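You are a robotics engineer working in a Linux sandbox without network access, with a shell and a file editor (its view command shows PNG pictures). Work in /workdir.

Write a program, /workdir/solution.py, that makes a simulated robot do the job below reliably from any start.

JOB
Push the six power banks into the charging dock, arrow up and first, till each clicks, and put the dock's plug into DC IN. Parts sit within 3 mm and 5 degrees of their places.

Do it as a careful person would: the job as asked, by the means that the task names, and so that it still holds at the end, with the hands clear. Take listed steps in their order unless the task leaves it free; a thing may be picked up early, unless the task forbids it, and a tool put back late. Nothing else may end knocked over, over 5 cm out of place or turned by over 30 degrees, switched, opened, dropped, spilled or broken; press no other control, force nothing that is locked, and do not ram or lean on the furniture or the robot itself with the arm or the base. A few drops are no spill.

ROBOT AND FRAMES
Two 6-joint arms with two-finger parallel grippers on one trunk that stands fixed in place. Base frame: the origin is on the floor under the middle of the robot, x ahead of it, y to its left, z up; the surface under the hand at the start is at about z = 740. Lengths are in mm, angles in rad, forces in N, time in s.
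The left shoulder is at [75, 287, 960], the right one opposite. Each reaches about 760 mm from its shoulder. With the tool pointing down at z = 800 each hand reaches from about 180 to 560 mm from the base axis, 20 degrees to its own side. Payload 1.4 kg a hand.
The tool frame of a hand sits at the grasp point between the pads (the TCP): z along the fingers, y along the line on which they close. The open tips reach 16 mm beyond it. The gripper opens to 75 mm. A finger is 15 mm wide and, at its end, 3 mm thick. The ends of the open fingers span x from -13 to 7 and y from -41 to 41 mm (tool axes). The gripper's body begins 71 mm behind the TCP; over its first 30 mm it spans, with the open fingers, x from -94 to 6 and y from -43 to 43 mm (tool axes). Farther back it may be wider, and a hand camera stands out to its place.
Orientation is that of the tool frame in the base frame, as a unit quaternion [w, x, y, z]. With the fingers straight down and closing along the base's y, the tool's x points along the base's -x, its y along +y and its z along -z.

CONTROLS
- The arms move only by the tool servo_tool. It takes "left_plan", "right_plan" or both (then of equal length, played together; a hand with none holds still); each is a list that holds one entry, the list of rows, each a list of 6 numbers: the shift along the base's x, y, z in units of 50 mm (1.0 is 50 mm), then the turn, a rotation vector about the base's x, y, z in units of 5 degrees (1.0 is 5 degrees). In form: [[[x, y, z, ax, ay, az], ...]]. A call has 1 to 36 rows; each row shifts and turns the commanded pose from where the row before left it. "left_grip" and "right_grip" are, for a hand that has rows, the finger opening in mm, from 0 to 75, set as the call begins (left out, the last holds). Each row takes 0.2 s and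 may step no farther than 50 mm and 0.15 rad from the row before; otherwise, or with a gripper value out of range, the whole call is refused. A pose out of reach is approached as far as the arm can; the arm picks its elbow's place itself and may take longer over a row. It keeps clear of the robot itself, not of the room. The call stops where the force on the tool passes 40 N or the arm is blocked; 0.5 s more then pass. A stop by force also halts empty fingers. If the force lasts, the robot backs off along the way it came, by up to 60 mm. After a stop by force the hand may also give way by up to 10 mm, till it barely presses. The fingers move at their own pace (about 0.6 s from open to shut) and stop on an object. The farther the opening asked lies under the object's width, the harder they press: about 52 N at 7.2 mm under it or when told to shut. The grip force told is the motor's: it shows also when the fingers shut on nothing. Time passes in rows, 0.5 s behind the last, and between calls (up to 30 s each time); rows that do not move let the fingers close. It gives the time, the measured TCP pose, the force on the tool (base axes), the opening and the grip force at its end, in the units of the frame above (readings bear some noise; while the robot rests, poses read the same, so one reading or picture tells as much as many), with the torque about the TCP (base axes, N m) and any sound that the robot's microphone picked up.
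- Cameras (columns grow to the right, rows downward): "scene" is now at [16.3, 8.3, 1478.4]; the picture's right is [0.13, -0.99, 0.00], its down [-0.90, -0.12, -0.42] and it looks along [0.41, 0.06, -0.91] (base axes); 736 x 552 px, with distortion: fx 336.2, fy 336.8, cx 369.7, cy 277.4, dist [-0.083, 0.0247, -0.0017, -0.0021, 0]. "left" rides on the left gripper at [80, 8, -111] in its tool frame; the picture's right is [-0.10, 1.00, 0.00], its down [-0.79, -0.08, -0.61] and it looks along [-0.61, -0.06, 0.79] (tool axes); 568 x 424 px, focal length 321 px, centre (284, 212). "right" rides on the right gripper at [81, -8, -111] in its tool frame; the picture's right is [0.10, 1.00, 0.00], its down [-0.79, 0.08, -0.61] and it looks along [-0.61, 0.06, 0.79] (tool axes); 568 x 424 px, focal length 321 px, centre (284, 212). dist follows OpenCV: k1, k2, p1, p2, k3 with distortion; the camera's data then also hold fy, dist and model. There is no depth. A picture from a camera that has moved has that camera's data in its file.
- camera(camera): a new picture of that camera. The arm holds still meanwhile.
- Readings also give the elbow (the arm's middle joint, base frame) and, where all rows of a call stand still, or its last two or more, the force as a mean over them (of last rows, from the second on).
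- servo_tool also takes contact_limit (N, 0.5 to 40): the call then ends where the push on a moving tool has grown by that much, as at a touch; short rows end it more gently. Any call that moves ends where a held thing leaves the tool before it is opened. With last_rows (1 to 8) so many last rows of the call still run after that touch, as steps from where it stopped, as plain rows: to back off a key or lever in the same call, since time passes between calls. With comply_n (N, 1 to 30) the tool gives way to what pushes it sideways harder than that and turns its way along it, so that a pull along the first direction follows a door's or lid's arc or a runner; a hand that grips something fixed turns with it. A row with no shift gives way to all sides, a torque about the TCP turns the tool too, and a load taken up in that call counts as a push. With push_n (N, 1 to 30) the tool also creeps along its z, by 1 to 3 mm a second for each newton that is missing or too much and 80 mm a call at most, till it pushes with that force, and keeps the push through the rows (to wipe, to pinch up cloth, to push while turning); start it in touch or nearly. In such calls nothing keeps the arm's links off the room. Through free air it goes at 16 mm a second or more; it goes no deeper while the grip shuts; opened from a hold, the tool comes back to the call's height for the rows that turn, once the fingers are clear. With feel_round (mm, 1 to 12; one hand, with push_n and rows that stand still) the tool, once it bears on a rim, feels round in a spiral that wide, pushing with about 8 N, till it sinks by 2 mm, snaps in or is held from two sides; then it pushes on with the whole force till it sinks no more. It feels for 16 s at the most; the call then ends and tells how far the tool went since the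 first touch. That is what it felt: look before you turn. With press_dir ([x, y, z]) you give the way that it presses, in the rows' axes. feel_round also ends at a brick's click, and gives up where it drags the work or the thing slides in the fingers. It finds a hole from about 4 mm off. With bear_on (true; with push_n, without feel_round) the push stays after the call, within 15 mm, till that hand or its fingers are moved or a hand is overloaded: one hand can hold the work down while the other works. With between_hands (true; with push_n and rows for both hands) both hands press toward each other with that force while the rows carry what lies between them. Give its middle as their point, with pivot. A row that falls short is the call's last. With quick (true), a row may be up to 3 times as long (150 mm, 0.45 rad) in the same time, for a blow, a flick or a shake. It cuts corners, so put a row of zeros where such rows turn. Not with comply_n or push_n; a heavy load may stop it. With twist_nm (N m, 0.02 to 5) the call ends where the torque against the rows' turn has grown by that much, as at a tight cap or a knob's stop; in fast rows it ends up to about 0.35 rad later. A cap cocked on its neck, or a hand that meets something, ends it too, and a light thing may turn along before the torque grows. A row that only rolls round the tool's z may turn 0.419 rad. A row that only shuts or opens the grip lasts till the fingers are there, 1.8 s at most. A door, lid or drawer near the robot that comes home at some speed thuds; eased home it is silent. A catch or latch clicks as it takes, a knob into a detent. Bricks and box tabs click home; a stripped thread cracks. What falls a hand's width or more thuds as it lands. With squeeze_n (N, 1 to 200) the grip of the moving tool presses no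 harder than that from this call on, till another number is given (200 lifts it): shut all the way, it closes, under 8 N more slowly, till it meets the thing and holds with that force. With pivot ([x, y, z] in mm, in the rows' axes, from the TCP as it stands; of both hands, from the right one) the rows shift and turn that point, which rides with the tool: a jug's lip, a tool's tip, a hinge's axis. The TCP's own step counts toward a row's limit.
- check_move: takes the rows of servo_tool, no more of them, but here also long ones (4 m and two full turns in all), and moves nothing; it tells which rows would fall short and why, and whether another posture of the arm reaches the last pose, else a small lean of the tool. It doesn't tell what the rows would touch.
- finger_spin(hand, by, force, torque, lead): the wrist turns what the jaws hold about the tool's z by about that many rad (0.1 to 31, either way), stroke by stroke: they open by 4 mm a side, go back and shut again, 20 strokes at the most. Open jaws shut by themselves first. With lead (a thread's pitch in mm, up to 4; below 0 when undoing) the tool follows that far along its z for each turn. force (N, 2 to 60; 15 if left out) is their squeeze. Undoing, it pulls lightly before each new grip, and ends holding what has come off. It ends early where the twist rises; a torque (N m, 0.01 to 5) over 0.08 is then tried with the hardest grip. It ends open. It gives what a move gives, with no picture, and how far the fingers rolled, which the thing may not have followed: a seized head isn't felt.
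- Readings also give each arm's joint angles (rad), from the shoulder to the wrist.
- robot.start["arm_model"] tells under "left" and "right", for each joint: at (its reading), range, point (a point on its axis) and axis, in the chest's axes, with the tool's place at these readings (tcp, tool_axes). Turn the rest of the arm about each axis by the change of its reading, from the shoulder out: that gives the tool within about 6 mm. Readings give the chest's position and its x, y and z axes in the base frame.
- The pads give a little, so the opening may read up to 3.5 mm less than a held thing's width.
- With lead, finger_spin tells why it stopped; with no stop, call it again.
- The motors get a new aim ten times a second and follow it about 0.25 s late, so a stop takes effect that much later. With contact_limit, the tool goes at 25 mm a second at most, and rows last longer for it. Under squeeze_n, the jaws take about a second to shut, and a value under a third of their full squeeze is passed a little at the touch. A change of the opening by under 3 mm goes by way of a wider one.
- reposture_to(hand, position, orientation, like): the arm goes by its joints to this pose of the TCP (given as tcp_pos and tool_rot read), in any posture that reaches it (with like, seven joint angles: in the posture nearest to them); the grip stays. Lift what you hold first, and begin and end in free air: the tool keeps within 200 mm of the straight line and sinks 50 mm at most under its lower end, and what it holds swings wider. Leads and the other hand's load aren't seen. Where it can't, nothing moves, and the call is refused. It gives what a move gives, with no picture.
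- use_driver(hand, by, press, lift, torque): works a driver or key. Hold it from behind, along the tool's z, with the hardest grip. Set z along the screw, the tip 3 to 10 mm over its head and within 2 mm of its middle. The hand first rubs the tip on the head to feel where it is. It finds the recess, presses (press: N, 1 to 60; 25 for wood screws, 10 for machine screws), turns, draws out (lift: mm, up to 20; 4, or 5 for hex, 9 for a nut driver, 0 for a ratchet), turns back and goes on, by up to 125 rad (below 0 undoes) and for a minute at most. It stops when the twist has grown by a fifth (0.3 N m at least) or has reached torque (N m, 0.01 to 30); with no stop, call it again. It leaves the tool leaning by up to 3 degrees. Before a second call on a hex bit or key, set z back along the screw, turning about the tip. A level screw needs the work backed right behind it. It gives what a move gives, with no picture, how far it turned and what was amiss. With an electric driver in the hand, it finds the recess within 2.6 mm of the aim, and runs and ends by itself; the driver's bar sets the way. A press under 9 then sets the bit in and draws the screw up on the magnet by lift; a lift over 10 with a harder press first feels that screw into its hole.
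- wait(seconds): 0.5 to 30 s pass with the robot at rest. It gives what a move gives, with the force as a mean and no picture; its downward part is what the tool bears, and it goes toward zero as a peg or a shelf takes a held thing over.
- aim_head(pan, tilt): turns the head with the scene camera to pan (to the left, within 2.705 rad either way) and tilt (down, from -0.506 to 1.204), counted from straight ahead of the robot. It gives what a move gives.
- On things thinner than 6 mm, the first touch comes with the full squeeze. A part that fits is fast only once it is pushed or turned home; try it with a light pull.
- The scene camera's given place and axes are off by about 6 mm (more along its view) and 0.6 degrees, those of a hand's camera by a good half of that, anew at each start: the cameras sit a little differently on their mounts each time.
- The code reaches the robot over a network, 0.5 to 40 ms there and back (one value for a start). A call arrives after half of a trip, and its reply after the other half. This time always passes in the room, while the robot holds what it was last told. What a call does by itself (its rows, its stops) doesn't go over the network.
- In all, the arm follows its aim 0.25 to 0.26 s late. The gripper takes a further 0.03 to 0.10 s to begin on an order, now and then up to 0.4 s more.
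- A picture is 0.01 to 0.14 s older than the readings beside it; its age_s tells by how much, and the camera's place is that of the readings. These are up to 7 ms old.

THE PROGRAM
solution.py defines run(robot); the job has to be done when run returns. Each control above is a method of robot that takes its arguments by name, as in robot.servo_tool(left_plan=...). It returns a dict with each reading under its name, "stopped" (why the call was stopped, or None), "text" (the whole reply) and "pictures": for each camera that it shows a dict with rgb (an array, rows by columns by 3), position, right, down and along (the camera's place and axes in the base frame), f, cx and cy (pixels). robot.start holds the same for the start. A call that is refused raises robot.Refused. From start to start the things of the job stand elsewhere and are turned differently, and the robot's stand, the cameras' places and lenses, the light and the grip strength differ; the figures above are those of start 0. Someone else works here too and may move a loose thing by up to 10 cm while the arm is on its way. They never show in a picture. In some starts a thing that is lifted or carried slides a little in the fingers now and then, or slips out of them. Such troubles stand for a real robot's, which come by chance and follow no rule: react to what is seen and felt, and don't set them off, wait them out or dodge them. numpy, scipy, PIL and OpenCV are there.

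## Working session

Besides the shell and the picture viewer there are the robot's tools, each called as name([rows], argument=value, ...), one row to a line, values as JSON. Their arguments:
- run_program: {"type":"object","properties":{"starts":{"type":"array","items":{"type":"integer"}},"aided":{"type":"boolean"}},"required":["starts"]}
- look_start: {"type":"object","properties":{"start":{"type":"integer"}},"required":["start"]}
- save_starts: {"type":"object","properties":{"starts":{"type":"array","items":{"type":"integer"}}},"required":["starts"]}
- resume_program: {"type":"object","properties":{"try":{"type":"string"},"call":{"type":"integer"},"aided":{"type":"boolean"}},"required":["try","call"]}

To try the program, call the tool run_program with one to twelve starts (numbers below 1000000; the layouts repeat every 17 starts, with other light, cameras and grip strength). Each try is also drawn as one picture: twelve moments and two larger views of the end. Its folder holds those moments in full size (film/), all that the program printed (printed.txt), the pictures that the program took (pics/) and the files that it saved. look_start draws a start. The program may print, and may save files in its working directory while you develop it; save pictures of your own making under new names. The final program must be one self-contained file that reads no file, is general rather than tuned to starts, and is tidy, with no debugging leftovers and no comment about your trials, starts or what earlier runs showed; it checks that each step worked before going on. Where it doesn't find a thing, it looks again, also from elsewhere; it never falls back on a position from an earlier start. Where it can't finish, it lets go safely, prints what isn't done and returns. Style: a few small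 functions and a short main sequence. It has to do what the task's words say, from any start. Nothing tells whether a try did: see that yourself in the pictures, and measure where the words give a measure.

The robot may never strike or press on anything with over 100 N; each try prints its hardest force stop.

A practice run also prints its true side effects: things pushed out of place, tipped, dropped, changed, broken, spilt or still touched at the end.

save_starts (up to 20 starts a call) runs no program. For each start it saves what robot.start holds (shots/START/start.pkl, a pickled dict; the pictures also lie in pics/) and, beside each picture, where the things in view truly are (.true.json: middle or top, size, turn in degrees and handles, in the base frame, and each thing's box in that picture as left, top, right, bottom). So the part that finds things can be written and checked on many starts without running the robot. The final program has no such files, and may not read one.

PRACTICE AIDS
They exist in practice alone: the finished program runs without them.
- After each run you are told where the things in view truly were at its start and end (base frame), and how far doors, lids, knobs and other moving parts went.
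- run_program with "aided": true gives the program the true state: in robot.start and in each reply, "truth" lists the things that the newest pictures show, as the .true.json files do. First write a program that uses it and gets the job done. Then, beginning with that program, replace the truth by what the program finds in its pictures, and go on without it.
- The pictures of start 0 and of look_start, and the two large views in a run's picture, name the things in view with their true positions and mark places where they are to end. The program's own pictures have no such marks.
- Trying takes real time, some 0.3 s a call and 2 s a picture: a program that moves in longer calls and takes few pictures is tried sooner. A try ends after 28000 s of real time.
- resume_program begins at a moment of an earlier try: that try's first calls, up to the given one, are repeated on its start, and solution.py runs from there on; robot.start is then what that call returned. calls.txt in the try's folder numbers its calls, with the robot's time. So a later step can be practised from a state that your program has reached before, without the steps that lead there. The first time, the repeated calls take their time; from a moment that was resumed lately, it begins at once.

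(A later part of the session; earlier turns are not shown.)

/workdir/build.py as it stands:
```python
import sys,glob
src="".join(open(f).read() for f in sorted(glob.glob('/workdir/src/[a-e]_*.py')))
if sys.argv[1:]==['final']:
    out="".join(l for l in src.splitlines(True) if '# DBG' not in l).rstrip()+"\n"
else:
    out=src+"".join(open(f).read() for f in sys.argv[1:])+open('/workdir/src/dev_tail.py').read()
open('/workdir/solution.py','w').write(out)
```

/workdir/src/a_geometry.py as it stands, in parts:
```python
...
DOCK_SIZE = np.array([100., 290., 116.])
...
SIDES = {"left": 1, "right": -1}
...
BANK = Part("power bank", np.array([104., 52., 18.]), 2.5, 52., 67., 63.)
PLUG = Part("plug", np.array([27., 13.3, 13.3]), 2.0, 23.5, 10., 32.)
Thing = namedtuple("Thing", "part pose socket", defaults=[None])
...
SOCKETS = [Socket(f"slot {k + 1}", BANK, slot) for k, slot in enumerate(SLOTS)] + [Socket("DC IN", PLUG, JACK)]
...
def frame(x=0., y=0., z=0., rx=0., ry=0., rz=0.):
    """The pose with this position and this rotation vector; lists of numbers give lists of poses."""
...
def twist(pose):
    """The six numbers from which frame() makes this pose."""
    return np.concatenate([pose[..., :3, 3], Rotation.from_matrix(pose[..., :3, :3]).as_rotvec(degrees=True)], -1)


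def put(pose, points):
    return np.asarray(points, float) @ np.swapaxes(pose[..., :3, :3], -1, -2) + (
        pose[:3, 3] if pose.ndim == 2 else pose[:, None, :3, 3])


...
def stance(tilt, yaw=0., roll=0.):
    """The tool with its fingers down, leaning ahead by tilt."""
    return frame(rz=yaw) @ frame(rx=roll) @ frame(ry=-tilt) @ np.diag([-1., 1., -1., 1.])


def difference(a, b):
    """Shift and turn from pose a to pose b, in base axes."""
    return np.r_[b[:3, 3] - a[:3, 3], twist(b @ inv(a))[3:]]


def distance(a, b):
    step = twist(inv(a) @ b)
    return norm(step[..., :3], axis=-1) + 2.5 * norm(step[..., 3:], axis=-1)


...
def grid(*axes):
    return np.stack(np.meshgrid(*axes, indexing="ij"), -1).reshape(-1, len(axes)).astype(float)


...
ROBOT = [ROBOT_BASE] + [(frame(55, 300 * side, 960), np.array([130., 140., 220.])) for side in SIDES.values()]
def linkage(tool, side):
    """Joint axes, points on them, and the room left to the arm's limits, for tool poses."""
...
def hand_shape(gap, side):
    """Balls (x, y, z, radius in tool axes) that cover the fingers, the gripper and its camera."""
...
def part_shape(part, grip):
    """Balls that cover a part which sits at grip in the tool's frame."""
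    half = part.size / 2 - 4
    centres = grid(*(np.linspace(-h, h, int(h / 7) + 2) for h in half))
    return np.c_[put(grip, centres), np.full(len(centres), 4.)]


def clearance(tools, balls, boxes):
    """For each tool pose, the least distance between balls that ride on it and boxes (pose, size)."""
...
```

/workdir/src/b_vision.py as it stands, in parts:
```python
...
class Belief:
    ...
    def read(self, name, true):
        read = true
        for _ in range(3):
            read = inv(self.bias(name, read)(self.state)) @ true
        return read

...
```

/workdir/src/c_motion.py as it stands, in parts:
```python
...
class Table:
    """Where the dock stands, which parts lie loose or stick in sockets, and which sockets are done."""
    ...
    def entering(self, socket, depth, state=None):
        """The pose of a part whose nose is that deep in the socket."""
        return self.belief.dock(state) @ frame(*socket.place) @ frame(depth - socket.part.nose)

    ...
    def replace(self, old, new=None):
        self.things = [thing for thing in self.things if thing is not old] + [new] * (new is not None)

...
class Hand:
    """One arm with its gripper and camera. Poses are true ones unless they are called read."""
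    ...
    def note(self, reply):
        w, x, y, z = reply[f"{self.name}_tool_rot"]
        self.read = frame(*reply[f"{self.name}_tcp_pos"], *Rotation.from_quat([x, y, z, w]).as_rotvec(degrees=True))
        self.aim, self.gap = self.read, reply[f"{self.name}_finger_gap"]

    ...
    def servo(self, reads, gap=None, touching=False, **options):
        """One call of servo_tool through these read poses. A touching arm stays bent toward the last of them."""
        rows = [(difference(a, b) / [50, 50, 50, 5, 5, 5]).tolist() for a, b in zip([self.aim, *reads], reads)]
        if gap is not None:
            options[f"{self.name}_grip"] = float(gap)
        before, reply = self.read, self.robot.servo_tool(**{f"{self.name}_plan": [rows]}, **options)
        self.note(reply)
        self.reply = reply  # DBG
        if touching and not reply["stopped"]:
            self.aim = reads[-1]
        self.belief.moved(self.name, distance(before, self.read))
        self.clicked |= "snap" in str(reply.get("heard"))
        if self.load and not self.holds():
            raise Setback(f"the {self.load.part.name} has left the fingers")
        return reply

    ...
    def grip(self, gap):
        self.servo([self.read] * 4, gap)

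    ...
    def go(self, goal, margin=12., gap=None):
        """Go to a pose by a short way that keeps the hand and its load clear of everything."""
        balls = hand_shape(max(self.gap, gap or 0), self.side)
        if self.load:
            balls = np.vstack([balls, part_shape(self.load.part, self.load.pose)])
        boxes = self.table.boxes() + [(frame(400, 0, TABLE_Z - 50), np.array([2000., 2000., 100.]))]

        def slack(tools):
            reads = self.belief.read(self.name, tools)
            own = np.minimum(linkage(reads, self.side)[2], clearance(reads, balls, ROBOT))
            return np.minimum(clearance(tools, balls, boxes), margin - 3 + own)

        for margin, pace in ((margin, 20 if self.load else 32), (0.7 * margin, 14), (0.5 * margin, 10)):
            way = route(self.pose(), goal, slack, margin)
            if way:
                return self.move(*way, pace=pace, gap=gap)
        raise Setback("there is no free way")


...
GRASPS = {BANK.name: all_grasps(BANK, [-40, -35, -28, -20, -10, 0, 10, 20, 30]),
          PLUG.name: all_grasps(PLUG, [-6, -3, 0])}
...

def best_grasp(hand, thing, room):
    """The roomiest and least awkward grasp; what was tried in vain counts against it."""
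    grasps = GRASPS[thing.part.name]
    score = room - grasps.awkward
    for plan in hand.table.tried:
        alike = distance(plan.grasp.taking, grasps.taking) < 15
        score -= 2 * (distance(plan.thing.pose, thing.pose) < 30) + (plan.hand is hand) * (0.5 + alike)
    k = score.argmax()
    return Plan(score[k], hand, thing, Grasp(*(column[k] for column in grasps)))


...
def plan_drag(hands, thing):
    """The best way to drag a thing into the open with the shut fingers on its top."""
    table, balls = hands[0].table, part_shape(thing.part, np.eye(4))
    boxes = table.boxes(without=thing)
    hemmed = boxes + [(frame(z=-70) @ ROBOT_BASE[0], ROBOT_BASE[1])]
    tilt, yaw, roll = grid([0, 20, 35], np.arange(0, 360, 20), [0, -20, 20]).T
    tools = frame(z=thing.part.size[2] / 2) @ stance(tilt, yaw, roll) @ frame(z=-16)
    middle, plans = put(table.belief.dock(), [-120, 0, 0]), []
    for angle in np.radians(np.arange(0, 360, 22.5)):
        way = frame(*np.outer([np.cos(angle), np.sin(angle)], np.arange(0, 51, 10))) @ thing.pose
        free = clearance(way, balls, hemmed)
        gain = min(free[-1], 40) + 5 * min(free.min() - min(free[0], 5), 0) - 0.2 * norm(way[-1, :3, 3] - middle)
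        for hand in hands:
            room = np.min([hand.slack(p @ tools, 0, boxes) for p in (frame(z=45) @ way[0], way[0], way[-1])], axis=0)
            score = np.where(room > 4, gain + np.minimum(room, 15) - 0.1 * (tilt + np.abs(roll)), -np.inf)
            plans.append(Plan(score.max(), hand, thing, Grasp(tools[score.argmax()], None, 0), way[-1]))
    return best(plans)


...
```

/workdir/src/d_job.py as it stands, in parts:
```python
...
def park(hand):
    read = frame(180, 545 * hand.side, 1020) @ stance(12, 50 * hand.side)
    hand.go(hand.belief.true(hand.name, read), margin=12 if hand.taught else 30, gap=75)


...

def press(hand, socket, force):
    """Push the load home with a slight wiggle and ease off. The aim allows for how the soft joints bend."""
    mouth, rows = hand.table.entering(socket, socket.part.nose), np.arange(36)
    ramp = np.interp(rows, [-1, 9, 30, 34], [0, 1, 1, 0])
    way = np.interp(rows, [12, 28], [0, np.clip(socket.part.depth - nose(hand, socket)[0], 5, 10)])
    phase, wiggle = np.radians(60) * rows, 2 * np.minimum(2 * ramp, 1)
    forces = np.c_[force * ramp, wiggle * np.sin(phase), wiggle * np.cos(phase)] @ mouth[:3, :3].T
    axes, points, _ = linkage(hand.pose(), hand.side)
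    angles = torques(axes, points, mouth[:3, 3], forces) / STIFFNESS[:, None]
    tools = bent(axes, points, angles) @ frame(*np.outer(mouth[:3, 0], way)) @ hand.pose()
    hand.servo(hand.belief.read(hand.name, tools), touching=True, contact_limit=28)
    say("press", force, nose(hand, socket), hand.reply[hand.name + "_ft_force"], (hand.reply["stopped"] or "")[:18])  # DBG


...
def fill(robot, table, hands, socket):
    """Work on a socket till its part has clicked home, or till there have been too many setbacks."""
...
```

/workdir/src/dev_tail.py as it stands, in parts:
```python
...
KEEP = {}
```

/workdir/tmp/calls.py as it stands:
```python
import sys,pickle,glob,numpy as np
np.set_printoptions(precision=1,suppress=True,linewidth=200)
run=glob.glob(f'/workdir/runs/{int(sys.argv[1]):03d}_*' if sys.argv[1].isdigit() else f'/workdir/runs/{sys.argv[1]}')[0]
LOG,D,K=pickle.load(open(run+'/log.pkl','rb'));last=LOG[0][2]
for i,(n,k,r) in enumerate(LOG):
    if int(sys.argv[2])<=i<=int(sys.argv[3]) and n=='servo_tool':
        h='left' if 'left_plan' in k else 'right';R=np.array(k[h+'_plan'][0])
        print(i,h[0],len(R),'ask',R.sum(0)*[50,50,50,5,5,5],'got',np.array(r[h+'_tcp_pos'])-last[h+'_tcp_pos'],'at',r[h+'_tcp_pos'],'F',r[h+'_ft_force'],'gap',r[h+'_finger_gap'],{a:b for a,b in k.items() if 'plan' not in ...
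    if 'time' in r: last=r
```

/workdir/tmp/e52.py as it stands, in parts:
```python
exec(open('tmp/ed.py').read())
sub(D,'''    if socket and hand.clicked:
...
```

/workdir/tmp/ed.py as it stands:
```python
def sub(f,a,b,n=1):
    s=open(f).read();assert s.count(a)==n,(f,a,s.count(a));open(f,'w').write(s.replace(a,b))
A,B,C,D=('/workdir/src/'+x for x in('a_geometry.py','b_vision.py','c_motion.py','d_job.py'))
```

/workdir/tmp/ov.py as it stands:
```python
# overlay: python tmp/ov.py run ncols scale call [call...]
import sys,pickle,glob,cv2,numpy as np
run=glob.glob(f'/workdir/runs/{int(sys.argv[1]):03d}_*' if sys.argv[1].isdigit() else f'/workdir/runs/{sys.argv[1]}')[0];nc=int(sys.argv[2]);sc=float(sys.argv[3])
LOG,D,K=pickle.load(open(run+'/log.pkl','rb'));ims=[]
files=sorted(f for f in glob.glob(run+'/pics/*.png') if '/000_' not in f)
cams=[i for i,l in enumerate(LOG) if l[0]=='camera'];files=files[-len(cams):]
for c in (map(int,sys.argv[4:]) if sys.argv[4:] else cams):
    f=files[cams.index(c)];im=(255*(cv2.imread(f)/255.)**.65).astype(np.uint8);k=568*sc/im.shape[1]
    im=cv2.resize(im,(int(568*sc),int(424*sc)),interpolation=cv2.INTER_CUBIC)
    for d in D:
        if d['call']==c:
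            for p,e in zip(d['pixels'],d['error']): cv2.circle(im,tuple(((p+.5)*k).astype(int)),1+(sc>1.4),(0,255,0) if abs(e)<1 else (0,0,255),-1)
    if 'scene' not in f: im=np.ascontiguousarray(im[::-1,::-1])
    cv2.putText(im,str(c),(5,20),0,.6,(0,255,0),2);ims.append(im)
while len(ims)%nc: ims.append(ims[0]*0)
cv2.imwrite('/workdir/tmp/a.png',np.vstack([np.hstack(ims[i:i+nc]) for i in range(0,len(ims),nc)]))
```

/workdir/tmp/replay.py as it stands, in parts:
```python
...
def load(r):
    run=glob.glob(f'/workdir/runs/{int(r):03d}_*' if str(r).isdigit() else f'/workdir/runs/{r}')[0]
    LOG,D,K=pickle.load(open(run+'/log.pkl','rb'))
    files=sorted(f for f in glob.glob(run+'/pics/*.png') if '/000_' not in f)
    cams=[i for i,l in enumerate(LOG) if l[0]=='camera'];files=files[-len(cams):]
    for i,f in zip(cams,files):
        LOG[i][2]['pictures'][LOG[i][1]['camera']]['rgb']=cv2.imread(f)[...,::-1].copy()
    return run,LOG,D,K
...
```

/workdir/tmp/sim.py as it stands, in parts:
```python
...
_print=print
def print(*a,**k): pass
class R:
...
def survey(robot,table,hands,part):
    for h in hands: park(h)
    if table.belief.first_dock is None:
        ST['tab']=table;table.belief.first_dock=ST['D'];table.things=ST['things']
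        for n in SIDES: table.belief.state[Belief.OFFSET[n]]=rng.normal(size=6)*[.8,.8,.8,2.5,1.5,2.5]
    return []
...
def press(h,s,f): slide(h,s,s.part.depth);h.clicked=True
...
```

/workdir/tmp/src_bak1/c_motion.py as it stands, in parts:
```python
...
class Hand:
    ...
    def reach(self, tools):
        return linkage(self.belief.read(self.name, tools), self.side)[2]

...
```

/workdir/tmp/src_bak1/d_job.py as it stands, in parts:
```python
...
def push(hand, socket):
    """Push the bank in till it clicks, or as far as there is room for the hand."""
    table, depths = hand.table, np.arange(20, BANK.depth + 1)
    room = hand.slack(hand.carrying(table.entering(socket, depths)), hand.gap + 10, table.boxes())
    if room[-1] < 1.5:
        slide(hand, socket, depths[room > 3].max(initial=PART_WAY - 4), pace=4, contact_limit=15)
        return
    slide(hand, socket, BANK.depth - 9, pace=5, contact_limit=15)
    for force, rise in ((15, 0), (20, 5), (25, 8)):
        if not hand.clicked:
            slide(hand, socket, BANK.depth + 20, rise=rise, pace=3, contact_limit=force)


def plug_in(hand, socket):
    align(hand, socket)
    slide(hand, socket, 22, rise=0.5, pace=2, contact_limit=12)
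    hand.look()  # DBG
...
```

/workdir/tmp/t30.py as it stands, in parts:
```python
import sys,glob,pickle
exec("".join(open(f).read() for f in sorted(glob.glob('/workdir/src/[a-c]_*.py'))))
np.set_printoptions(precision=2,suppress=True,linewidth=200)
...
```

```bash
cd /workdir && cat runs/*/notes.txt | grep HEARD | cut -d' ' -f2- | sort | uniq -c; python - <<'EOF'
import pickle,glob,re
exec("".join(open(f).read() for f in sorted(glob.glob('/workdir/src/[a-c]_*.py'))))
np.set_printoptions(precision=1,suppress=True,linewidth=200)
for run in ('025_start90','020_start39'):
    LOG,D,K=pickle.load(open(f'/workdir/runs/{run}/log.pkl','rb'))
    n=0
    for c,(nm,k,r) in enumerate(LOG):
        m=re.search(r"(left|right) hand out of reach.*would meet",r.get('text',''))
        if m and n<9:
            n+=1;h=m.group(1);w,x,y,z=r[h+'_tool_rot'];T=frame(*r[h+'_tcp_pos'],*Rotation.from_quat([x,y,z,w]).as_rotvec(degrees=True))
            balls=hand_shape(r[h+'_finger_gap'],SIDES[h])
            cl=[clearance(T[None],balls,[b])[0] for b in ROBOT];j=np.argmin(cl)
            kb=np.argmin([clearance(T[None],b[None],[ROBOT[j]])[0] for b in balls])
            ax,pts,room=linkage(T,SIDES[h])
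            print(run,c,h,T[:3,3],twist(T@inv(stance(0)))[3:],'cl',np.array(cl),'ball',balls[kb],put(T,balls[kb,:3]),'wrist',pts[4],'knuckle',pts[3],'room',room.round())
LOG,D,K=pickle.load(open(f'/workdir/runs/025_start90/log.pkl','rb'))
print(LOG[239][2]['text'])
EOF
python tmp/calls.py 025_start90 238 244; python tmp/ov.py 025_start90 2 1.2 238 247
```

```text
      2 HEARD pop
    344 HEARD snap
      2 HEARD thud
025_start90 239 right [ 205.6 -219.3  869.6] [ -8.4   5.3 -78.2] cl [ 42.4 348.   50.8] ball [ 5.6 -3.7 10.   0. ] [ 199.4 -215.1  860.2] wrist [ 239.8 -253.9 1034.6] knuckle [ 251.3 -251.  1107.6] room 25.0
025_start90 249 right [ 203.6 -239.9  859.1] [-13.6   6.8 -56.1] cl [ 38.1 367.5  60.9] ball [ 5.6 -2.6 16.   0. ] [ 195.1 -239.   844.2] wrist [ 262.3 -252.3 1020.3] knuckle [ 279.3 -248.3 1092.2] room 30.0
025_start90 259 right [ 201.  -198.   866.9] [-13.6   6.6 -62.2] cl [ 35.8 323.1  59.8] ball [ 5.6 -2.6 16.   0. ] [ 192.8 -196.4  851.9] wrist [ 256.3 -214.5 1029. ] knuckle [ 273.  -207.2 1100.7] room 27.0
025_start90 269 right [ 202.7 -227.1  852.2] [-12.7   4.6 -52.8] cl [ 37.7 355.7  57.6] ball [ 5.6 -2.6 16.   0. ] [ 194.7 -226.6  837.1] wrist [ 256.5 -236.3 1015.3] knuckle [ 271.  -231.6 1087.7] room 33.0
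025_start90 279 right [ 202.5 -223.3  849.8] [-11.7   4.4 -53.9] cl [ 37.7 352.8  56. ] ball [ 5.6 -2.6 16.   0. ] [ 194.7 -222.5  834.6] wrist [ 254.  -235.5 1013.5] knuckle [ 267.5 -231.1 1086.1] room 34.0
025_start90 289 right [ 194.6 -206.1  858.7] [-13.3   6.  -34.9] cl [ 29.  349.6  59.2] ball [ 5.6 -2.6 16.   0. ] [ 186.  -207.9  844. ] wrist [ 257.9 -200.7 1018.6] knuckle [ 273.2 -193.  1090.6] room 30.0
025_start90 299 right [ 204.9 -217.8  846.2] [-13.3   7.3 -57. ] cl [ 39.4 346.5  62.3] ball [ 5.6 -2.6 16.   0. ] [ 196.4 -216.6  831.4] wrist [ 263.9 -232.4 1007.1] knuckle [ 281.  -226.7 1078.9] room 33.0
025_start90 309 right [ 207.1 -226.2  851. ] [-12.9   7.6 -70.4] cl [ 42.3 352.8  60.5] ball [ 5.6 -2.6 16.   0. ] [ 199.3 -223.3  836. ] wrist [ 258.4 -251.3 1013.3] knuckle [ 275.6 -247.1 1085.1] room 31.0
025_start90 319 right [ 202.7 -185.6  869.2] [ -7.    7.9 -83.8] cl [ 39.8 321.2  52.1] ball [ 5.6 -3.7 10.   0. ] [ 196.8 -180.4  860.1] wrist [ 235.1 -229.6 1032.3] knuckle [ 245.8 -225.3 1105.4] room 12.0
020_start39 87 right [335.5 -37.7 803. ] [  0.6 -48.4   3.5] cl [  9.1 255.6 169.5] ball [  86.   -8. -123.   21.] [187.1 -54.2 820.5] wrist [240.4 -41.1 946.3] knuckle [ 216.5  -75.4 1007.4] room 78.0
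020_start39 88 right [335.6 -37.4 803. ] [  0.6 -48.4   3.5] cl [  9.2 255.4 169.8] ball [  86.   -8. -123.   21.] [187.2 -53.9 820.5] wrist [240.5 -40.8 946.3] knuckle [ 216.6  -75.1 1007.4] room 78.0
020_start39 89 right [335.6 -37.2 803.1] [  0.7 -48.4   3.4] cl [  9.2 255.5 170.1] ball [  86.   -8. -123.   21.] [187.2 -53.6 820.6] wrist [240.5 -40.9 946.4] knuckle [ 216.6  -75.2 1007.4] room 78.0
020_start39 90 right [335.7 -37.  803.4] [  0.7 -48.6   3.4] cl [  9.3 255.2 170.3] ball [  86.   -8. -123.   21.] [187.3 -53.4 820.5] wrist [240.2 -40.7 946.5] knuckle [ 216.3  -75.1 1007.4] room 78.0
020_start39 91 right [335.8 -36.9 803.4] [  0.7 -48.6   3.4] cl [  9.4 255.1 170.4] ball [  86.   -8. -123.   21.] [187.4 -53.3 820.5] wrist [240.3 -40.6 946.5] knuckle [ 216.4  -75.  1007.4] room 78.0
020_start39 93 right [336.1 -36.5 803.2] [  0.7 -48.5   3.5] cl [  9.7 254.9 170.7] ball [  86.   -8. -123.   21.] [187.7 -53.1 820.3] wrist [240.7 -40.2 946.3] knuckle [ 216.7  -74.7 1007.2] room 78.0
020_start39 94 right [336.3 -36.4 803.3] [  0.7 -48.6   3.4] cl [  9.9 254.9 171.1] ball [  86.   -8. -123.   21.] [187.9 -52.8 820.4] wrist [240.8 -40.1 946.4] knuckle [ 216.9  -74.5 1007.3] room 78.0
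020_start39 95 right [336.4 -36.3 803.3] [  0.8 -48.7   3.5] cl [ 10.  255.1 170.9] ball [  86.   -8. -123.   21.] [188.  -53.1 820.1] wrist [240.7 -40.4 946.2] knuckle [ 216.6  -75.  1007. ] room 78.0
020_start39 96 right [336.4 -36.2 803.4] [  0.8 -48.7   3.5] cl [ 10.  255.  170.9] ball [  86.   -8. -123.   21.] [188.  -53.  820.2] wrist [240.7 -40.3 946.3] knuckle [ 216.6  -74.9 1007.1] room 78.0
time: 681.2
left_tcp_pos: [180.3, 544.5, 1020.5]
left_tool_rot: [0.093, -0.421, 0.901, 0.044]
left_ft_force: [0.2, 0.2, 0.7]
left_moment: [0.01, -0.01, 0.02]
left_finger_gap: 74.3
left_gripper_force: 0.0
left_joint angles: [-1.105, -0.01, 0.0, 1.66, 1.292, 1.525, -0.227]
left_elbow: [67.5, 313.1, 1224.8]
right_tcp_pos: [205.6, -219.3, 869.6]
right_tool_rot: [-0.043, 0.63, 0.773, -0.068]
right_ft_force: [1.4, 0.7, 1.2]
right_moment: [-0.02, 0.08, 0.03]
right_finger_gap: 0.0
right_gripper_force: 42.4
right_joint angles: [0.251, -0.185, 0.0, 2.456, 1.031, 1.583, 1.62]
right_elbow: [30.8, -306.5, 1221.9]
right hand out of reach, approached as far as the arm can: row 13 (row 13: the arm would meet the robot's body; short by 4.0 mm and 0.017 rad)
right joints allow a turn about the tool's z of: [0.349, -4.014]
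chest position: [0.1, -0.1, 960.0]
chest axes: [[1.0, 0.0, 0.0], [0.0, 1.0, 0.0], [0.0, 0.0, 1.0]]
head pan, tilt: [-0.283, 1.065]
238 r 17 ask [   0.1 -377.7  133.    -8.5   -7.9  -57. ] got [  -1.1 -377.4  134.9] at [178.8, -544.7, 1021.9] F [-0.4, 2.0, -0.8] gap 75.0 {'right_grip': 75.0}  t 670.5
239 r 17 ask [  13.2  378.4 -206.1    8.2   20.6  -13.6] got [  26.8  325.4 -152.3] at [205.6, -219.3, 869.6] F [1.4, 0.7, 1.2] gap 0.0 {'right_grip': 0.0}  t 681.2
240 l 2 ask [ 0.  0.  0.  0. -0.  0.] got [ 0.   0.1 -0.3] at [180.3, 544.6, 1020.2] F [0.7, 0.2, 0.2] gap 74.3 {}  t 682.1
241 r 5 ask [-0. -0. 25.  0. -0.  0.] got [ 2.1  0.2 23.8] at [207.2, -219.2, 893.1] F [0.6, 0.7, -1.9] gap 0.0 {}  t 683.6
242 l 2 ask [-0.3  0.4 -0.2  0.1 -0.2 -0.1] got [-0.3  1.1  0.4] at [180.0, 545.6, 1020.6] F [-0.6, -3.3, -1.5] gap 74.3 {'left_grip': 75.0}  t 684.6
243 r 14 ask [ -27.2 -325.8  126.9   -6.2  -12.9   29.5] got [ -28.7 -326.   127.5] at [178.6, -545.2, 1020.6] F [-0.7, 1.6, -1.1] gap 74.5 {'right_grip': 75.0}  t 688.3Traceback (most recent call last):
  File "/workdir/tmp/ov.py", line 8, in <module>
    f=files[cams.index(c)];im=(255*(cv2.imread(f)/255.)**.65).astype(np.uint8);k=568*sc/im.shape[1]
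            ~~~~~~~~~~^^^
ValueError: 238 is not in list
```

View /workdir/tmp/a.png

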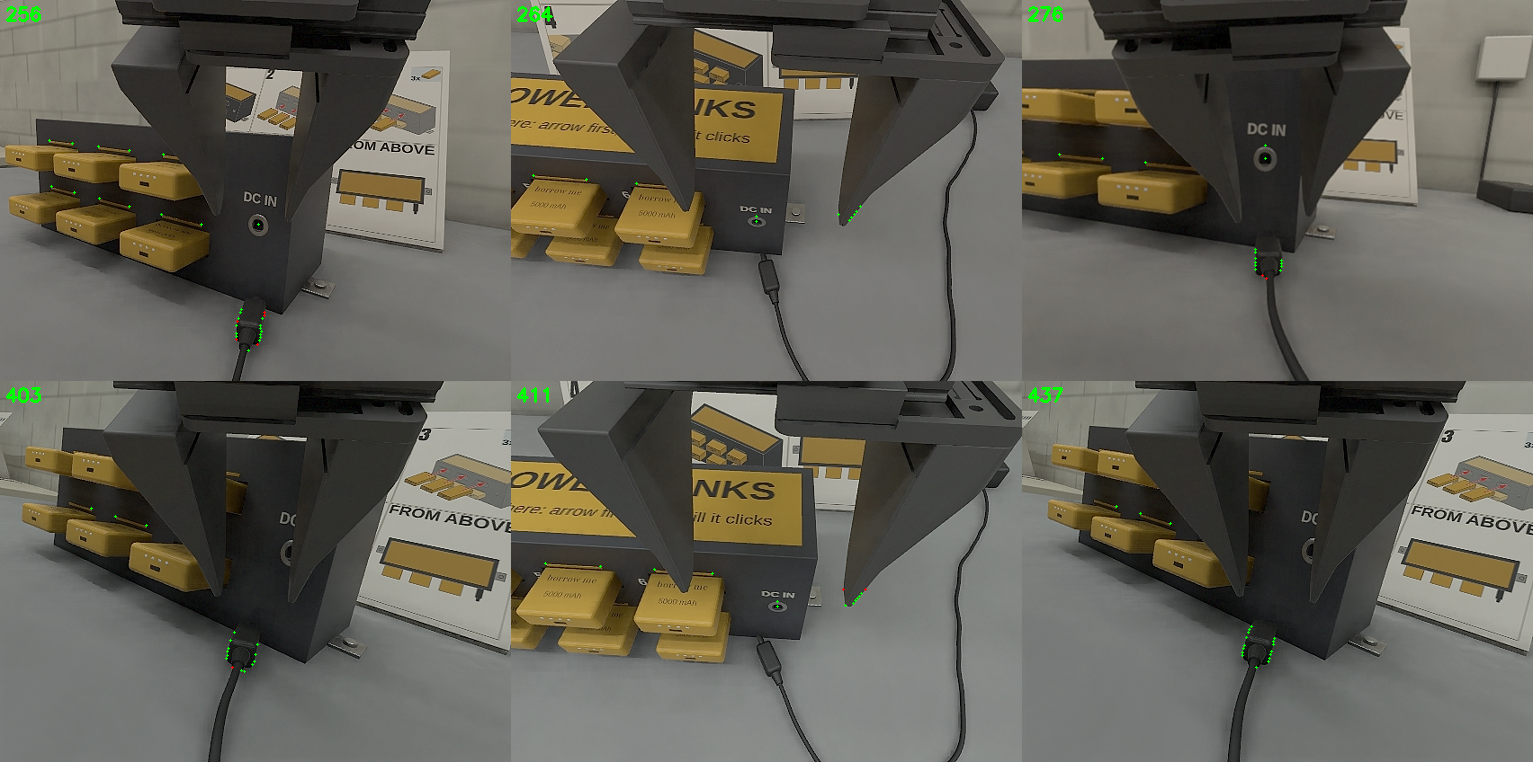

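```bash
cd /workdir && cat > tmp/dev6.py <<'EOF'


def dev_run(robot):
    table = Table()
    hands = [Hand(robot, name, table) for name in SIDES]
    for h in hands:
        park(h)
    hand = hands[1]
    hand.go(frame(330, -170, 900) @ stance(0), gap=0)
    out = []
    for y in (-120, -230):
      for z in (775, 810):
        for tilt, yaw, roll in [(0, 0, 0), (-20, 0, 0), (20, 0, 0), (35, 0, 0), (42, 0, 0), (0, -60, 0), (0, 60, 0), (0, 90, 0), (0, 90, -20), (0, 90, 20), (20, 60, 0), (20, 120, 0), (0, 140, 0), (30, 140, 0), (35, 30, 0), (35, -30, 0), (-20, 40, 20), (-20, 40, -20)]:
            xs = np.arange(420, 100, -1.)
            tools = frame(xs, y, z) @ stance(tilt, yaw, roll)
            cl = clearance(tools, hand_shape(75, -1), ROBOT)
            k = max(np.argmax(cl < 30), 0)
            reads = [frame(380, y, z) @ stance(tilt, yaw, roll)] + list(tools[k:k + 68:2])
            rows = [(difference(a, b) / [50, 50, 50, 5, 5, 5]).tolist() for a, b in zip([hand.read, *reads], reads)]
            r = robot.check_move(right_plan=[rows])
            out.append(((y, z, tilt, yaw, roll), np.array(reads), r["text"]))
    KEEP["out"] = out
EOF
python build.py tmp/dev6.py
```

```text
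(no output)
```

run_program(starts=[5])

```text
start 5: the program ran to its end; ended at 17 s after 75 calls; force stops 0; side effects: none; picture: runs/026_start5/film.png
truly, at the start (base frame, mm): rental power bank middle [424.0, 58.0, 749.0], turned -71.0 degrees; rental power bank middle [406.0, 190.0, 749.0], turned -91.0 degrees; rental power bank middle [275.0, -7.0, 749.0], turned -82.0 degrees; rental power bank middle [240.0, 170.0, 749.0], turned -115.0 degrees; rental power bank middle [223.0, -129.0, 749.0], turned 11.0 degrees; rental power bank middle [244.0, -322.0, 749.0], turned 154.0 degrees; dock plug middle [422.0, -384.0, 747.0], turned -92.0 degrees; dock cord middle [428.0, -493.0, 743.0]
truly, at the end (base frame, mm): rental power bank middle [424.0, 58.0, 749.0], turned -71.0 degrees; rental power bank middle [406.0, 190.0, 749.0], turned -91.0 degrees; rental power bank middle [275.0, -7.0, 749.0], turned -82.0 degrees; rental power bank middle [240.0, 170.0, 749.0], turned -115.0 degrees; rental power bank middle [223.0, -129.0, 749.0], turned 11.0 degrees; rental power bank middle [244.0, -322.0, 749.0], turned 154.0 degrees; dock plug middle [422.0, -384.0, 747.0], turned -92.0 degrees; dock cord middle [428.0, -493.0, 743.0]; dock leaflet middle [677.0, -32.0, 873.0], turned -90.0 degrees
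```

```bash
cd /workdir && python - <<'EOF'
import pickle,glob,re
exec("".join(open(f).read() for f in sorted(glob.glob('/workdir/src/[a-c]_*.py'))))
np.set_printoptions(precision=0,suppress=True,linewidth=200)
LOG,D,K=pickle.load(open('/workdir/runs/026_start5/log.pkl','rb'))
print(K['out'][0][2][:900]);print(K['out'][7][2][:600]);print([k for k in LOG[-1][2]])
EOF
```

```text
every row is in reach
right hand would fall short: row 27, 28, 29, 30, 31, 32, 33, 34, 35 (row 27: the arm would meet the robot's body; short by 4.0 mm and 0.0 rad; no clear posture reaches the last pose from here; it does with the tool turned by [0.0, 0.262, 0.0] rad about the base axes)
['stopped', 'text', 'right hand would fall short']
```

```bash
cd /workdir && python - <<'EOF'
import pickle,glob,re
exec("".join(open(f).read() for f in sorted(glob.glob('/workdir/src/[a-c]_*.py'))))
np.set_printoptions(precision=0,suppress=True,linewidth=200)
LOG,D,K=pickle.load(open('/workdir/runs/026_start5/log.pkl','rb'))
for key,reads,t in K['out']:
    m=re.search(r'row ([\d, ]+)\(row (\d+): (.{0,30})',t)
    if not m: print(key,'ok; last cl',clearance(reads[-1:],hand_shape(75,-1),ROBOT),'x',reads[-1,0,3]);continue
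    rows=[int(v) for v in m.group(1).replace(' ','').split(',') if v];T=reads[rows[0]-1]
    b=hand_shape(75,-1);cl=[clearance(T[None],b,[x])[0] for x in ROBOT];j=int(np.argmin(cl));kb=np.argmin([clearance(T[None],x[None],[ROBOT[j]])[0] for x in b])
    print(key,rows[0],m.group(3)[8:22],'x',T[0,3],'open',round(min(cl)),'box',j,'shut',clearance(T[None],hand_shape(0,-1),ROBOT),b[kb],'room',linkage(T,-1)[2].round())
EOF
```

```text
(-120, 775, 0, 0, 0) ok; last cl [17.] x 211.0
(-120, 775, -20, 0, 0) 16 would meet the x 158.0 open 3 box 0 shut [3.] [  7.  38. -22.   0.] room 52.0
(-120, 775, 20, 0, 0) 19 would meet the x 296.0 open -5 box 0 shut [-5.] [  86.   -8. -123.   21.] room 78.0
(-120, 775, 35, 0, 0) 20 would meet the x 312.0 open -7 box 0 shut [-7.] [  86.   -8. -123.   21.] room 63.0
(-120, 775, 42, 0, 0) 21 would meet the x 316.0 open -8 box 0 shut [-8.] [  86.   -8. -123.   21.] room 50.0
(-120, 775, 0, -60, 0) 28 would meet the x 196.0 open -20 box 0 shut [-4.] [  9. -64. -52.   0.] room 16.0
(-120, 775, 0, 60, 0) 30 would meet the x 192.0 open -24 box 0 shut [-8.] [  9.  64. -52.   0.] room 62.0
(-120, 775, 0, 90, 0) 27 would meet the x 202.0 open -18 box 0 shut [-5.] [-44.  64. -52.   0.] room 62.0
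(-120, 775, 0, 90, -20) 24 would meet the x 228.0 open -14 box 0 shut [-6.] [ -4.  66. -70.   0.] room 68.0
(-120, 775, 0, 90, 20) 29 would meet the x 174.0 open -23 box 0 shut [0.] [ -5.  56. -39.   0.] room 49.0
(-120, 775, 20, 60, 0) 20 would meet the x 226.0 open -6 box 0 shut [-6.] [  86.   -8. -123.   21.] room 49.0
(-120, 775, 20, 120, 0) 34 would meet the x 214.0 open -17 box 0 shut [-2.] [-75.  60. -45.   0.] room 45.0
(-120, 775, 0, 140, 0) 26 would meet the x 254.0 open -17 box 0 shut [-5.] [-96.  64. -52.   0.] room 30.0
(-120, 775, 30, 140, 0) 33 would meet the x 208.0 open -11 box 0 shut [1.] [-61.  60. -45.   0.] room 16.0
(-120, 775, 35, 30, 0) 19 would meet the x 292.0 open -4 box 0 shut [-4.] [  86.   -8. -123.   21.] room 38.0
(-120, 775, 35, -30, 0) 19 would meet the x 300.0 open -4 box 0 shut [-4.] [  86.   -8. -123.   21.] room 42.0
(-120, 775, -20, 40, 20) 30 would meet the x 159.0 open -21 box 0 shut [1.] [  7.  53. -30.   0.] room 46.0
(-120, 775, -20, 40, -20) 26 would meet the x 181.0 open -17 box 0 shut [-3.] [  9.  66. -70.   0.] room 34.0
(-120, 810, 0, 0, 0) 16 would meet the x 167.0 open 2 box 0 shut [2.] [  8.  38. -45.   0.] room 55.0
(-120, 810, -20, 0, 0) 15 would meet the x 171.0 open 5 box 0 shut [5.] [ 6. 38. 16.  0.] room 42.0
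(-120, 810, 20, 0, 0) ok; last cl [15.] x 249.0
(-120, 810, 35, 0, 0) 20 would meet the x 312.0 open -7 box 0 shut [-7.] [  86.   -8. -123.   21.] room 69.0
(-120, 810, 42, 0, 0) 21 would meet the x 316.0 open -8 box 0 shut [-8.] [  86.   -8. -123.   21.] room 56.0
(-120, 810, 0, -60, 0) 35 would meet the x 180.0 open -23 box 0 shut [-0.] [  7. -50. -22.   0.] room 13.0
(-120, 810, 0, 60, 0) 35 would meet the x 180.0 open -23 box 0 shut [-0.] [  7.  50. -22.   0.] room 54.0
(-120, 810, 0, 90, 0) ok; last cl [-22.] x 184.0
(-120, 810, 0, 90, -20) 31 would meet the x 214.0 open -20 box 0 shut [4.] [-44.  64. -52.   0.] room 66.0
(-120, 810, 0, 90, 20) 34 would meet the x 166.0 open -25 box 0 shut [2.] [-19.  43.   0.   0.] room 42.0
(-120, 810, 20, 60, 0) 35 would meet the x 191.0 open -20 box 0 shut [-5.] [  7.  53. -30.   0.] room 44.0
(-120, 810, 20, 120, 0) ok; last cl [-16.] x 194.0
(-120, 810, 0, 140, 0) 35 would meet the x 235.0 open -5 box 0 shut [2.] [-75.  60. -45.   0.] room 34.0
(-120, 810, 30, 140, 0) 31 would meet the x 185.0 open -15 box 0 shut [-0.] [-28.  44. -11.   0.] room 20.0
(-120, 810, 35, 30, 0) 19 would meet the x 292.0 open -4 box 0 shut [-4.] [  86.   -8. -123.   21.] room 45.0
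(-120, 810, 35, -30, 0) 19 would meet the x 300.0 open -4 box 0 shut [-4.] [  86.   -8. -123.   21.] room 42.0
(-120, 810, -20, 40, 20) 27 would meet the x 172.0 open -17 box 0 shut [3.] [ 6. 41. 10.  0.] room 37.0
(-120, 810, -20, 40, -20) 26 would meet the x 181.0 open -19 box 0 shut [2.] [  9.  64. -52.   0.] room 28.0
(-230, 775, 0, 0, 0) ok; last cl [-16.] x 211.0
(-230, 775, -20, 0, 0) 27 would meet the x 159.0 open -21 box 2 shut [-21.] [  86.   -8. -123.   21.] room 54.0
(-230, 775, 20, 0, 0) 19 would meet the x 296.0 open -5 box 0 shut [-5.] [  86.   -8. -123.   21.] room 50.0
(-230, 775, 35, 0, 0) 20 would meet the x 312.0 open -7 box 0 shut [-7.] [  86.   -8. -123.   21.] room 20.0
(-230, 775, 42, 0, 0) 21 would meet the x 316.0 open -8 box 0 shut [-8.] [  86.   -8. -123.   21.] room 4.0
(-230, 775, 0, -60, 0) 28 would meet the x 196.0 open -20 box 0 shut [-4.] [  9. -64. -52.   0.] room 21.0
(-230, 775, 0, 60, 0) 30 would meet the x 192.0 open -24 box 0 shut [-8.] [  9.  64. -52.   0.] room 38.0
(-230, 775, 0, 90, 0) 27 would meet the x 202.0 open -18 box 0 shut [-5.] [-44.  64. -52.   0.] room 34.0
(-230, 775, 0, 90, -20) 24 would meet the x 228.0 open -14 box 0 shut [-6.] [ -4.  66. -70.   0.] room 6.0
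(-230, 775, 0, 90, 20) 29 would meet the x 174.0 open -23 box 0 shut [0.] [ -5.  56. -39.   0.] room 52.0
(-230, 775, 20, 60, 0) 20 would meet the x 226.0 open -6 box 0 shut [-6.] [  86.   -8. -123.   21.] room 14.0
(-230, 775, 20, 120, 0) 34 would meet the x 214.0 open -17 box 0 shut [-2.] [-75.  60. -45.   0.] room 17.0
(-230, 775, 0, 140, 0) 1 at its end (1  x 380.0 open 107 box 0 shut [121.] [-96.  66. -70.   0.] room -3.0
(-230, 775, 30, 140, 0) 1 at its end (1  x 380.0 open 139 box 0 shut [163.] [-96.  64. -52.   0.] room -20.0
(-230, 775, 35, 30, 0) 19 would meet the x 292.0 open -4 box 0 shut [-4.] [  86.   -8. -123.   21.] room 6.0
(-230, 775, 35, -30, 0) 19 would meet the x 300.0 open -4 box 0 shut [-4.] [  86.   -8. -123.   21.] room 36.0
(-230, 775, -20, 40, 20) 30 would meet the x 159.0 open -21 box 0 shut [1.] [  7.  53. -30.   0.] room 48.0
(-230, 775, -20, 40, -20) 26 would meet the x 181.0 open -17 box 0 shut [-13.] [  9.  66. -70.   0.] room 49.0
(-230, 810, 0, 0, 0) ok; last cl [-29.] x 190.0
(-230, 810, -20, 0, 0) 21 would meet the x 171.0 open -9 box 2 shut [-9.] [  86.   -8. -123.   21.] room 43.0
(-230, 810, 20, 0, 0) ok; last cl [-15.] x 249.0
(-230, 810, 35, 0, 0) 20 would meet the x 312.0 open -7 box 0 shut [-7.] [  86.   -8. -123.   21.] room 28.0
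(-230, 810, 42, 0, 0) 21 would meet the x 316.0 open -8 box 0 shut [-8.] [  86.   -8. -123.   21.] room 11.0
(-230, 810, 0, -60, 0) 35 would meet the x 180.0 open -23 box 0 shut [-0.] [  7. -50. -22.   0.] room 23.0
(-230, 810, 0, 60, 0) 35 would meet the x 180.0 open -23 box 0 shut [-0.] [  7.  50. -22.   0.] room 42.0
(-230, 810, 0, 90, 0) ok; last cl [-22.] x 184.0
(-230, 810, 0, 90, -20) 31 would meet the x 214.0 open -20 box 0 shut [4.] [-44.  64. -52.   0.] room 12.0
(-230, 810, 0, 90, 20) 34 would meet the x 166.0 open -25 box 0 shut [2.] [-19.  43.   0.   0.] room 42.0
(-230, 810, 20, 60, 0) 35 would meet the x 191.0 open -20 box 0 shut [-5.] [  7.  53. -30.   0.] room 8.0
(-230, 810, 20, 120, 0) ok; last cl [-16.] x 194.0
(-230, 810, 0, 140, 0) 1 at its end (1  x 380.0 open 109 box 0 shut [125.] [-96.  64. -52.   0.] room -3.0
(-230, 810, 30, 140, 0) 1 at its end (1  x 380.0 open 145 box 0 shut [168.] [-96.  64. -52.   0.] room -20.0
(-230, 810, 35, 30, 0) 19 would meet the x 292.0 open -4 box 0 shut [-4.] [  86.   -8. -123.   21.] room 16.0
(-230, 810, 35, -30, 0) 19 would meet the x 300.0 open -4 box 0 shut [-4.] [  86.   -8. -123.   21.] room 44.0
(-230, 810, -20, 40, 20) 27 would meet the x 172.0 open -17 box 0 shut [3.] [ 6. 41. 10.  0.] room 38.0
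(-230, 810, -20, 40, -20) 26 would meet the x 181.0 open -19 box 0 shut [-13.] [  9.  64. -52.   0.] room 40.0
```

```bash
cd /workdir && grep -l "HEARD pop" runs/*/notes.txt; cat > tmp/e53.py <<'EOF'
exec(open('tmp/ed.py').read())
sub(C,'''        self.clicked |= "snap" in str(reply.get("heard"))
''','''        heard = str(reply.get("heard"))
        if "snap" in heard or "pop" in heard:  # a catch snaps as it takes and pops as it lets go
            self.clicked = heard.rfind("snap") > heard.rfind("pop")
''')
sub(C,'''        balls = hand_shape(max(self.gap, gap or 0), self.side)
        if self.load:''','''        if gap is not None and gap < self.gap - 5:
            self.grip(gap)
        balls = hand_shape(max(self.gap, gap or 0), self.side)
        if self.load:''')
sub(C,'''def best_grasp(hand, thing, room):
    """The roomiest and least awkward grasp; what was tried in vain counts against it."""
    grasps = GRASPS[thing.part.name]
    score = room - grasps.awkward
    for plan in hand.table.tried:
        alike = distance(plan.grasp.taking, grasps.taking) < 15
        score -= 2 * (distance(plan.thing.pose, thing.pose) < 30) + (plan.hand is hand) * (0.5 + alike)
    k = score.argmax()
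''','''def in_vain(hand, thing, takings, within):
    """For each way of taking a thing, how much speaks against it from plans that came to nothing."""
    return sum(2 * (distance(plan.thing.pose, thing.pose) < 30)
               + (plan.hand is hand) * (0.5 + (distance(plan.grasp.taking, takings) < within))
               for plan in hand.table.tried)


def best_grasp(hand, thing, room):
    """The roomiest and least awkward grasp."""
    grasps = GRASPS[thing.part.name]
    score = room - grasps.awkward - in_vain(hand, thing, grasps.taking, 15)
    k = score.argmax()
''')
sub(C,'grid([0, 20, 35], np.arange(0, 360, 20), [0, -20, 20]).T','grid([0, -20, 20, 35], np.arange(0, 360, 20), [0, -20, 20]).T')
sub(C,'''            score = np.where(room > 4, gain + np.minimum(room, 15) - 0.1 * (tilt + np.abs(roll)), -np.inf)
''','''            against = 0.1 * (np.abs(tilt) + np.abs(roll)) + 6 * in_vain(hand, thing, tools, 110)
            score = np.where(room > 4, gain + np.minimum(room, 15) - against, -np.inf)
''')
sub(D,'''        press(hand, socket, force)
        if hand.clicked:
            return


def plug_in''','''        if not hand.clicked:
            press(hand, socket, force)
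        if hand.clicked:
            return


def plug_in''')
EOF
python tmp/e53.py; cat tmp/sim.py
```

```text
runs/020_start39/notes.txt
runs/025_start82/notes.txt
# kinematic dry run of the whole program: python tmp/sim.py seed layouts...
import sys,glob,pickle,time,os
os.environ['OMP_NUM_THREADS']='1';os.environ['OPENBLAS_NUM_THREADS']='1'
exec("".join(open(f).read() for f in sorted(glob.glob('/workdir/src/[a-d]_*.py'))))
np.set_printoptions(precision=0,suppress=True,linewidth=200)
L=pickle.load(open('/workdir/tmp/lay.pkl','rb'));DEBUG=[];OUT=[];ST={}
def say(*a):
    if a[0]=='SETBACK': OUT.append(m) if (m:=f'!{a[1]}:{a[2]}') not in OUT[-1:] else 0
_print=print
def print(*a,**k): pass
class R:
    Refused=type('Refused',(Exception,),{})
    start={f'{n}_{k}':v for n in SIDES for k,v in dict(tool_rot=[0,0,1,0],tcp_pos=[280,120*SIDES[n],1018],finger_gap=75).items()}
    def camera(s,**k): pass
def desc(p):
    g=p.grasp.taking@frame(*PAD);z=g[:3,2];return f"{p.hand.name[0]}{p.score:.0f}/a{g[0,3]:.0f}t{np.degrees(np.arctan2(abs(z[0]),-z[2])):.0f}"+('r' if abs(z[1])>.05 else '')+('B' if g[1,1]<0 else '')+('>' if p.spot is not None else '')+('+' if p.thing.socket else '')
def servo(self,reads,gap=None,touching=False,**o):
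    ST['rows']+=len(reads);self.aim=self.read=reads[-1]
    if self.load: ST['high']=max(ST['high'],max((self.belief.true(self.name,r)@self.load.pose)[2,3] for r in reads)-749)
    if gap is not None: self.gap=gap if gap else ST['part'].size[1]
    return dict(stopped=None,left_ft_force=0,right_ft_force=0)
Hand.reply=dict(stopped=None,left_ft_force=0,right_ft_force=0);Hand.servo=servo;Hand.look=lambda s:None
def survey(robot,table,hands,part):
    for h in hands: park(h)
    if table.belief.first_dock is None:
        ST['tab']=table;table.belief.first_dock=ST['D'];table.things=ST['things']
        for n in SIDES: table.belief.state[Belief.OFFSET[n]]=rng.normal(size=6)*[.8,.8,.8,2.5,1.5,2.5]
    return []
def teach(h): h.taught=True
inspect=lambda *a:None
see_arrow=see_dock=lambda *a:True;see_held=lambda *a:True;see_lying=see_fitted=lambda h,v,t:t
Belief.sight=lambda *a,**k:Sight(np.eye(4),0,None,None)
_take=take
def take(p): OUT.append(desc(p));ST['part']=p.thing.part;_take(p)
_drag=drag
def drag(p): OUT.append('DRAG'+p.hand.name[0]+str(twist(p.spot)[[0,1]]));ST['part']=p.thing.part;_drag(p);p.hand.table.replace(p.thing,Thing(p.thing.part,p.spot))
def press(h,s,f): slide(h,s,s.part.depth);h.clicked=True
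_route=route
def route(*a):
    t=time.time();w=_route(*a);ST['rt']+=time.time()-t;ST['nr']+=1
    if not w: OUT.append('~')
    else:
        p=[a[0]]+w;ST['detour']=max(ST['detour'],sum(distance(x,y) for x,y in zip(p,p[1:]))-distance(a[0],a[1]))
    return w
seed=int(sys.argv[1])
for k in (map(int,sys.argv[2:]) if sys.argv[2:] else L):
    l=L[k];rng=np.random.default_rng(seed*100+k);G=frame(*rng.normal(size=2)*7);OUT.clear();t0=time.time()
    ST.update(D=G@l['D'],things=[Thing(BANK,G@b) for b in l['B']]+[Thing(PLUG,G@l['plug']@frame(-5))],rows=0,rt=0,nr=0,high=0,detour=0)
    if seed>=100:
        for _ in range(2):
            j=rng.integers(6)
            for _ in range(200):
                a=rng.uniform(0,6.3);d=rng.uniform(30,100);q=frame(d*np.cos(a),d*np.sin(a))@ST['things'][j].pose@frame(rz=rng.normal()*15)
                bx=[(t.pose,t.part.size) for i,t in enumerate(ST['things']) if i!=j]+[(ST['D']@frame(50,0,58),DOCK_SIZE)]
                if q[0,3]>215 and clearance(q[None],part_shape(BANK,np.eye(4)),bx)[0]>8: ST['things'][j]=Thing(BANK,q);break
    run(R())
    if 'reach' in ' '.join(OUT): _print([twist(t.pose)[[0,1,5]] for t in ST['tab'].things if not t.socket],twist(ST['D'])[[0,1,5]])
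    _print(k,f"{time.time()-t0:.0f}s rt{ST['rt']:.0f} rows{ST['rows']} hi{ST['high']:.0f} det{ST['detour']:.0f}",' '.join(OUT)[:400],flush=True)
```

```bash
cd /workdir && python - <<'EOF'
import glob,re,numpy as np,ast
np.set_printoptions(precision=0,suppress=True)
for d in sorted(glob.glob('runs/02[0145]_*')+glob.glob('runs/01[4-8]_*')):
    L=open(d+'/notes.txt').read().splitlines();prev=None;plan=None;fail=False
    for l in L:
        if ' survey {' in l:
            cur=np.array(ast.literal_eval(l[l.index('} ')+2:]))
            if fail and prev is not None and len(cur):
                new=[c for c in cur if np.hypot(*(prev[:,:2]-c[:2]).T).min()>15];old=[p for p in prev if np.hypot(*(cur[:,:2]-p[:2]).T).min()>15]
                if new and old: print(d[5:],old[0],'->',new[0],'d',np.hypot(*(new[0]-old[0])[:2]).round(),'nearest other',sorted(np.hypot(*(cur[:,:2]-new[0][:2]).T))[1].round() if len(cur)>1 else '')
            prev=cur;fail=False
        if 'SETBACK' in l and 'does not lie' in l: fail=True
EOF
```

```text
024_start71 [ 331 -241  -85] -> [ 253 -229  -85] d 79.0 nearest other 207.0
024_start74 [570 290 -11] -> [510 347  -6] d 83.0 nearest other 71.0
025_start80 [469 179 -12] -> [561 163 -11] d 93.0 nearest other 190.0
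025_start82 [548 191  -7] -> [612 195  -6] d 64.0 nearest other 122.0
025_start89 [351 -26   7] -> [303  35  10] d 78.0 nearest other 142.0
025_start90 [ 211 -129  100] -> [ 184 -173   90] d 52.0 nearest other 158.0
```

```bash
cd /workdir && python - <<'EOF'
s=open('tmp/sim.py').read()
a=s.index("seed=int(sys.argv[1])")
s=s[:a]+'''seed=int(sys.argv[1]);rng=np.random.default_rng(seed)
for trial in range(int(sys.argv[2])):
    while True:
        k=list(L)[rng.integers(len(L))];l=L[k];j=rng.integers(6);a=rng.uniform(0,6.3);d=rng.uniform(50,100)
        q=frame(d*np.cos(a),d*np.sin(a))@l['B'][j];rel=put(inv(l['D']),q[:3,3])
        cl=clearance(q[None],part_shape(BANK,np.eye(4)),[(l['D']@frame(50,0,58),DOCK_SIZE)])[0]
        hard=q[0,3]<225 or cl<25 or norm(q[:2,3]-(60,300))>600 and norm(q[:2,3]-(60,-300))>600
        if q[0,3]>165 and cl>4 and hard: break
    OUT.clear();t0=time.time();n=[0,2,3,5][rng.integers(4)]
    ST.update(D=l['D'],things=[Thing(BANK,q),Thing(PLUG,l['plug']@frame(-5))],rows=0,rt=0,nr=0,high=0,detour=0)
    table=Table();hands=[Hand(R(),name,table) for name in SIDES];survey(R(),table,hands,BANK)
    for h in hands: h.taught=True
    for s in SOCKETS[:n]: table.things.append(Thing(BANK,table.entering(s,67),s));table.done.add(s.name)
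    fill(R(),table,hands,SOCKETS[n])
    ok=SOCKETS[n].name in table.done
    _print('OK  ' if ok else 'FAIL',k,'slot',n+1,twist(q)[[0,1,5]],'cl',round(cl),f"{time.time()-t0:.0f}s",' '.join(OUT)[:200],flush=True)
'''
open('tmp/sim2.py','w').write(s)
EOF
(timeout 560 python tmp/sim2.py 1 40 > tmp/s1.txt 2>&1 &) ; timeout 560 python tmp/sim2.py 2 40 > tmp/s2.txt 2>&1; sleep 5; cat tmp/s1.txt tmp/s2.txt | grep -c OK; cat tmp/s1.txt tmp/s2.txt | grep -v '^OK' ; cat tmp/s1.txt tmp/s2.txt | grep '^OK' | grep '!' 
```

```text
61
```

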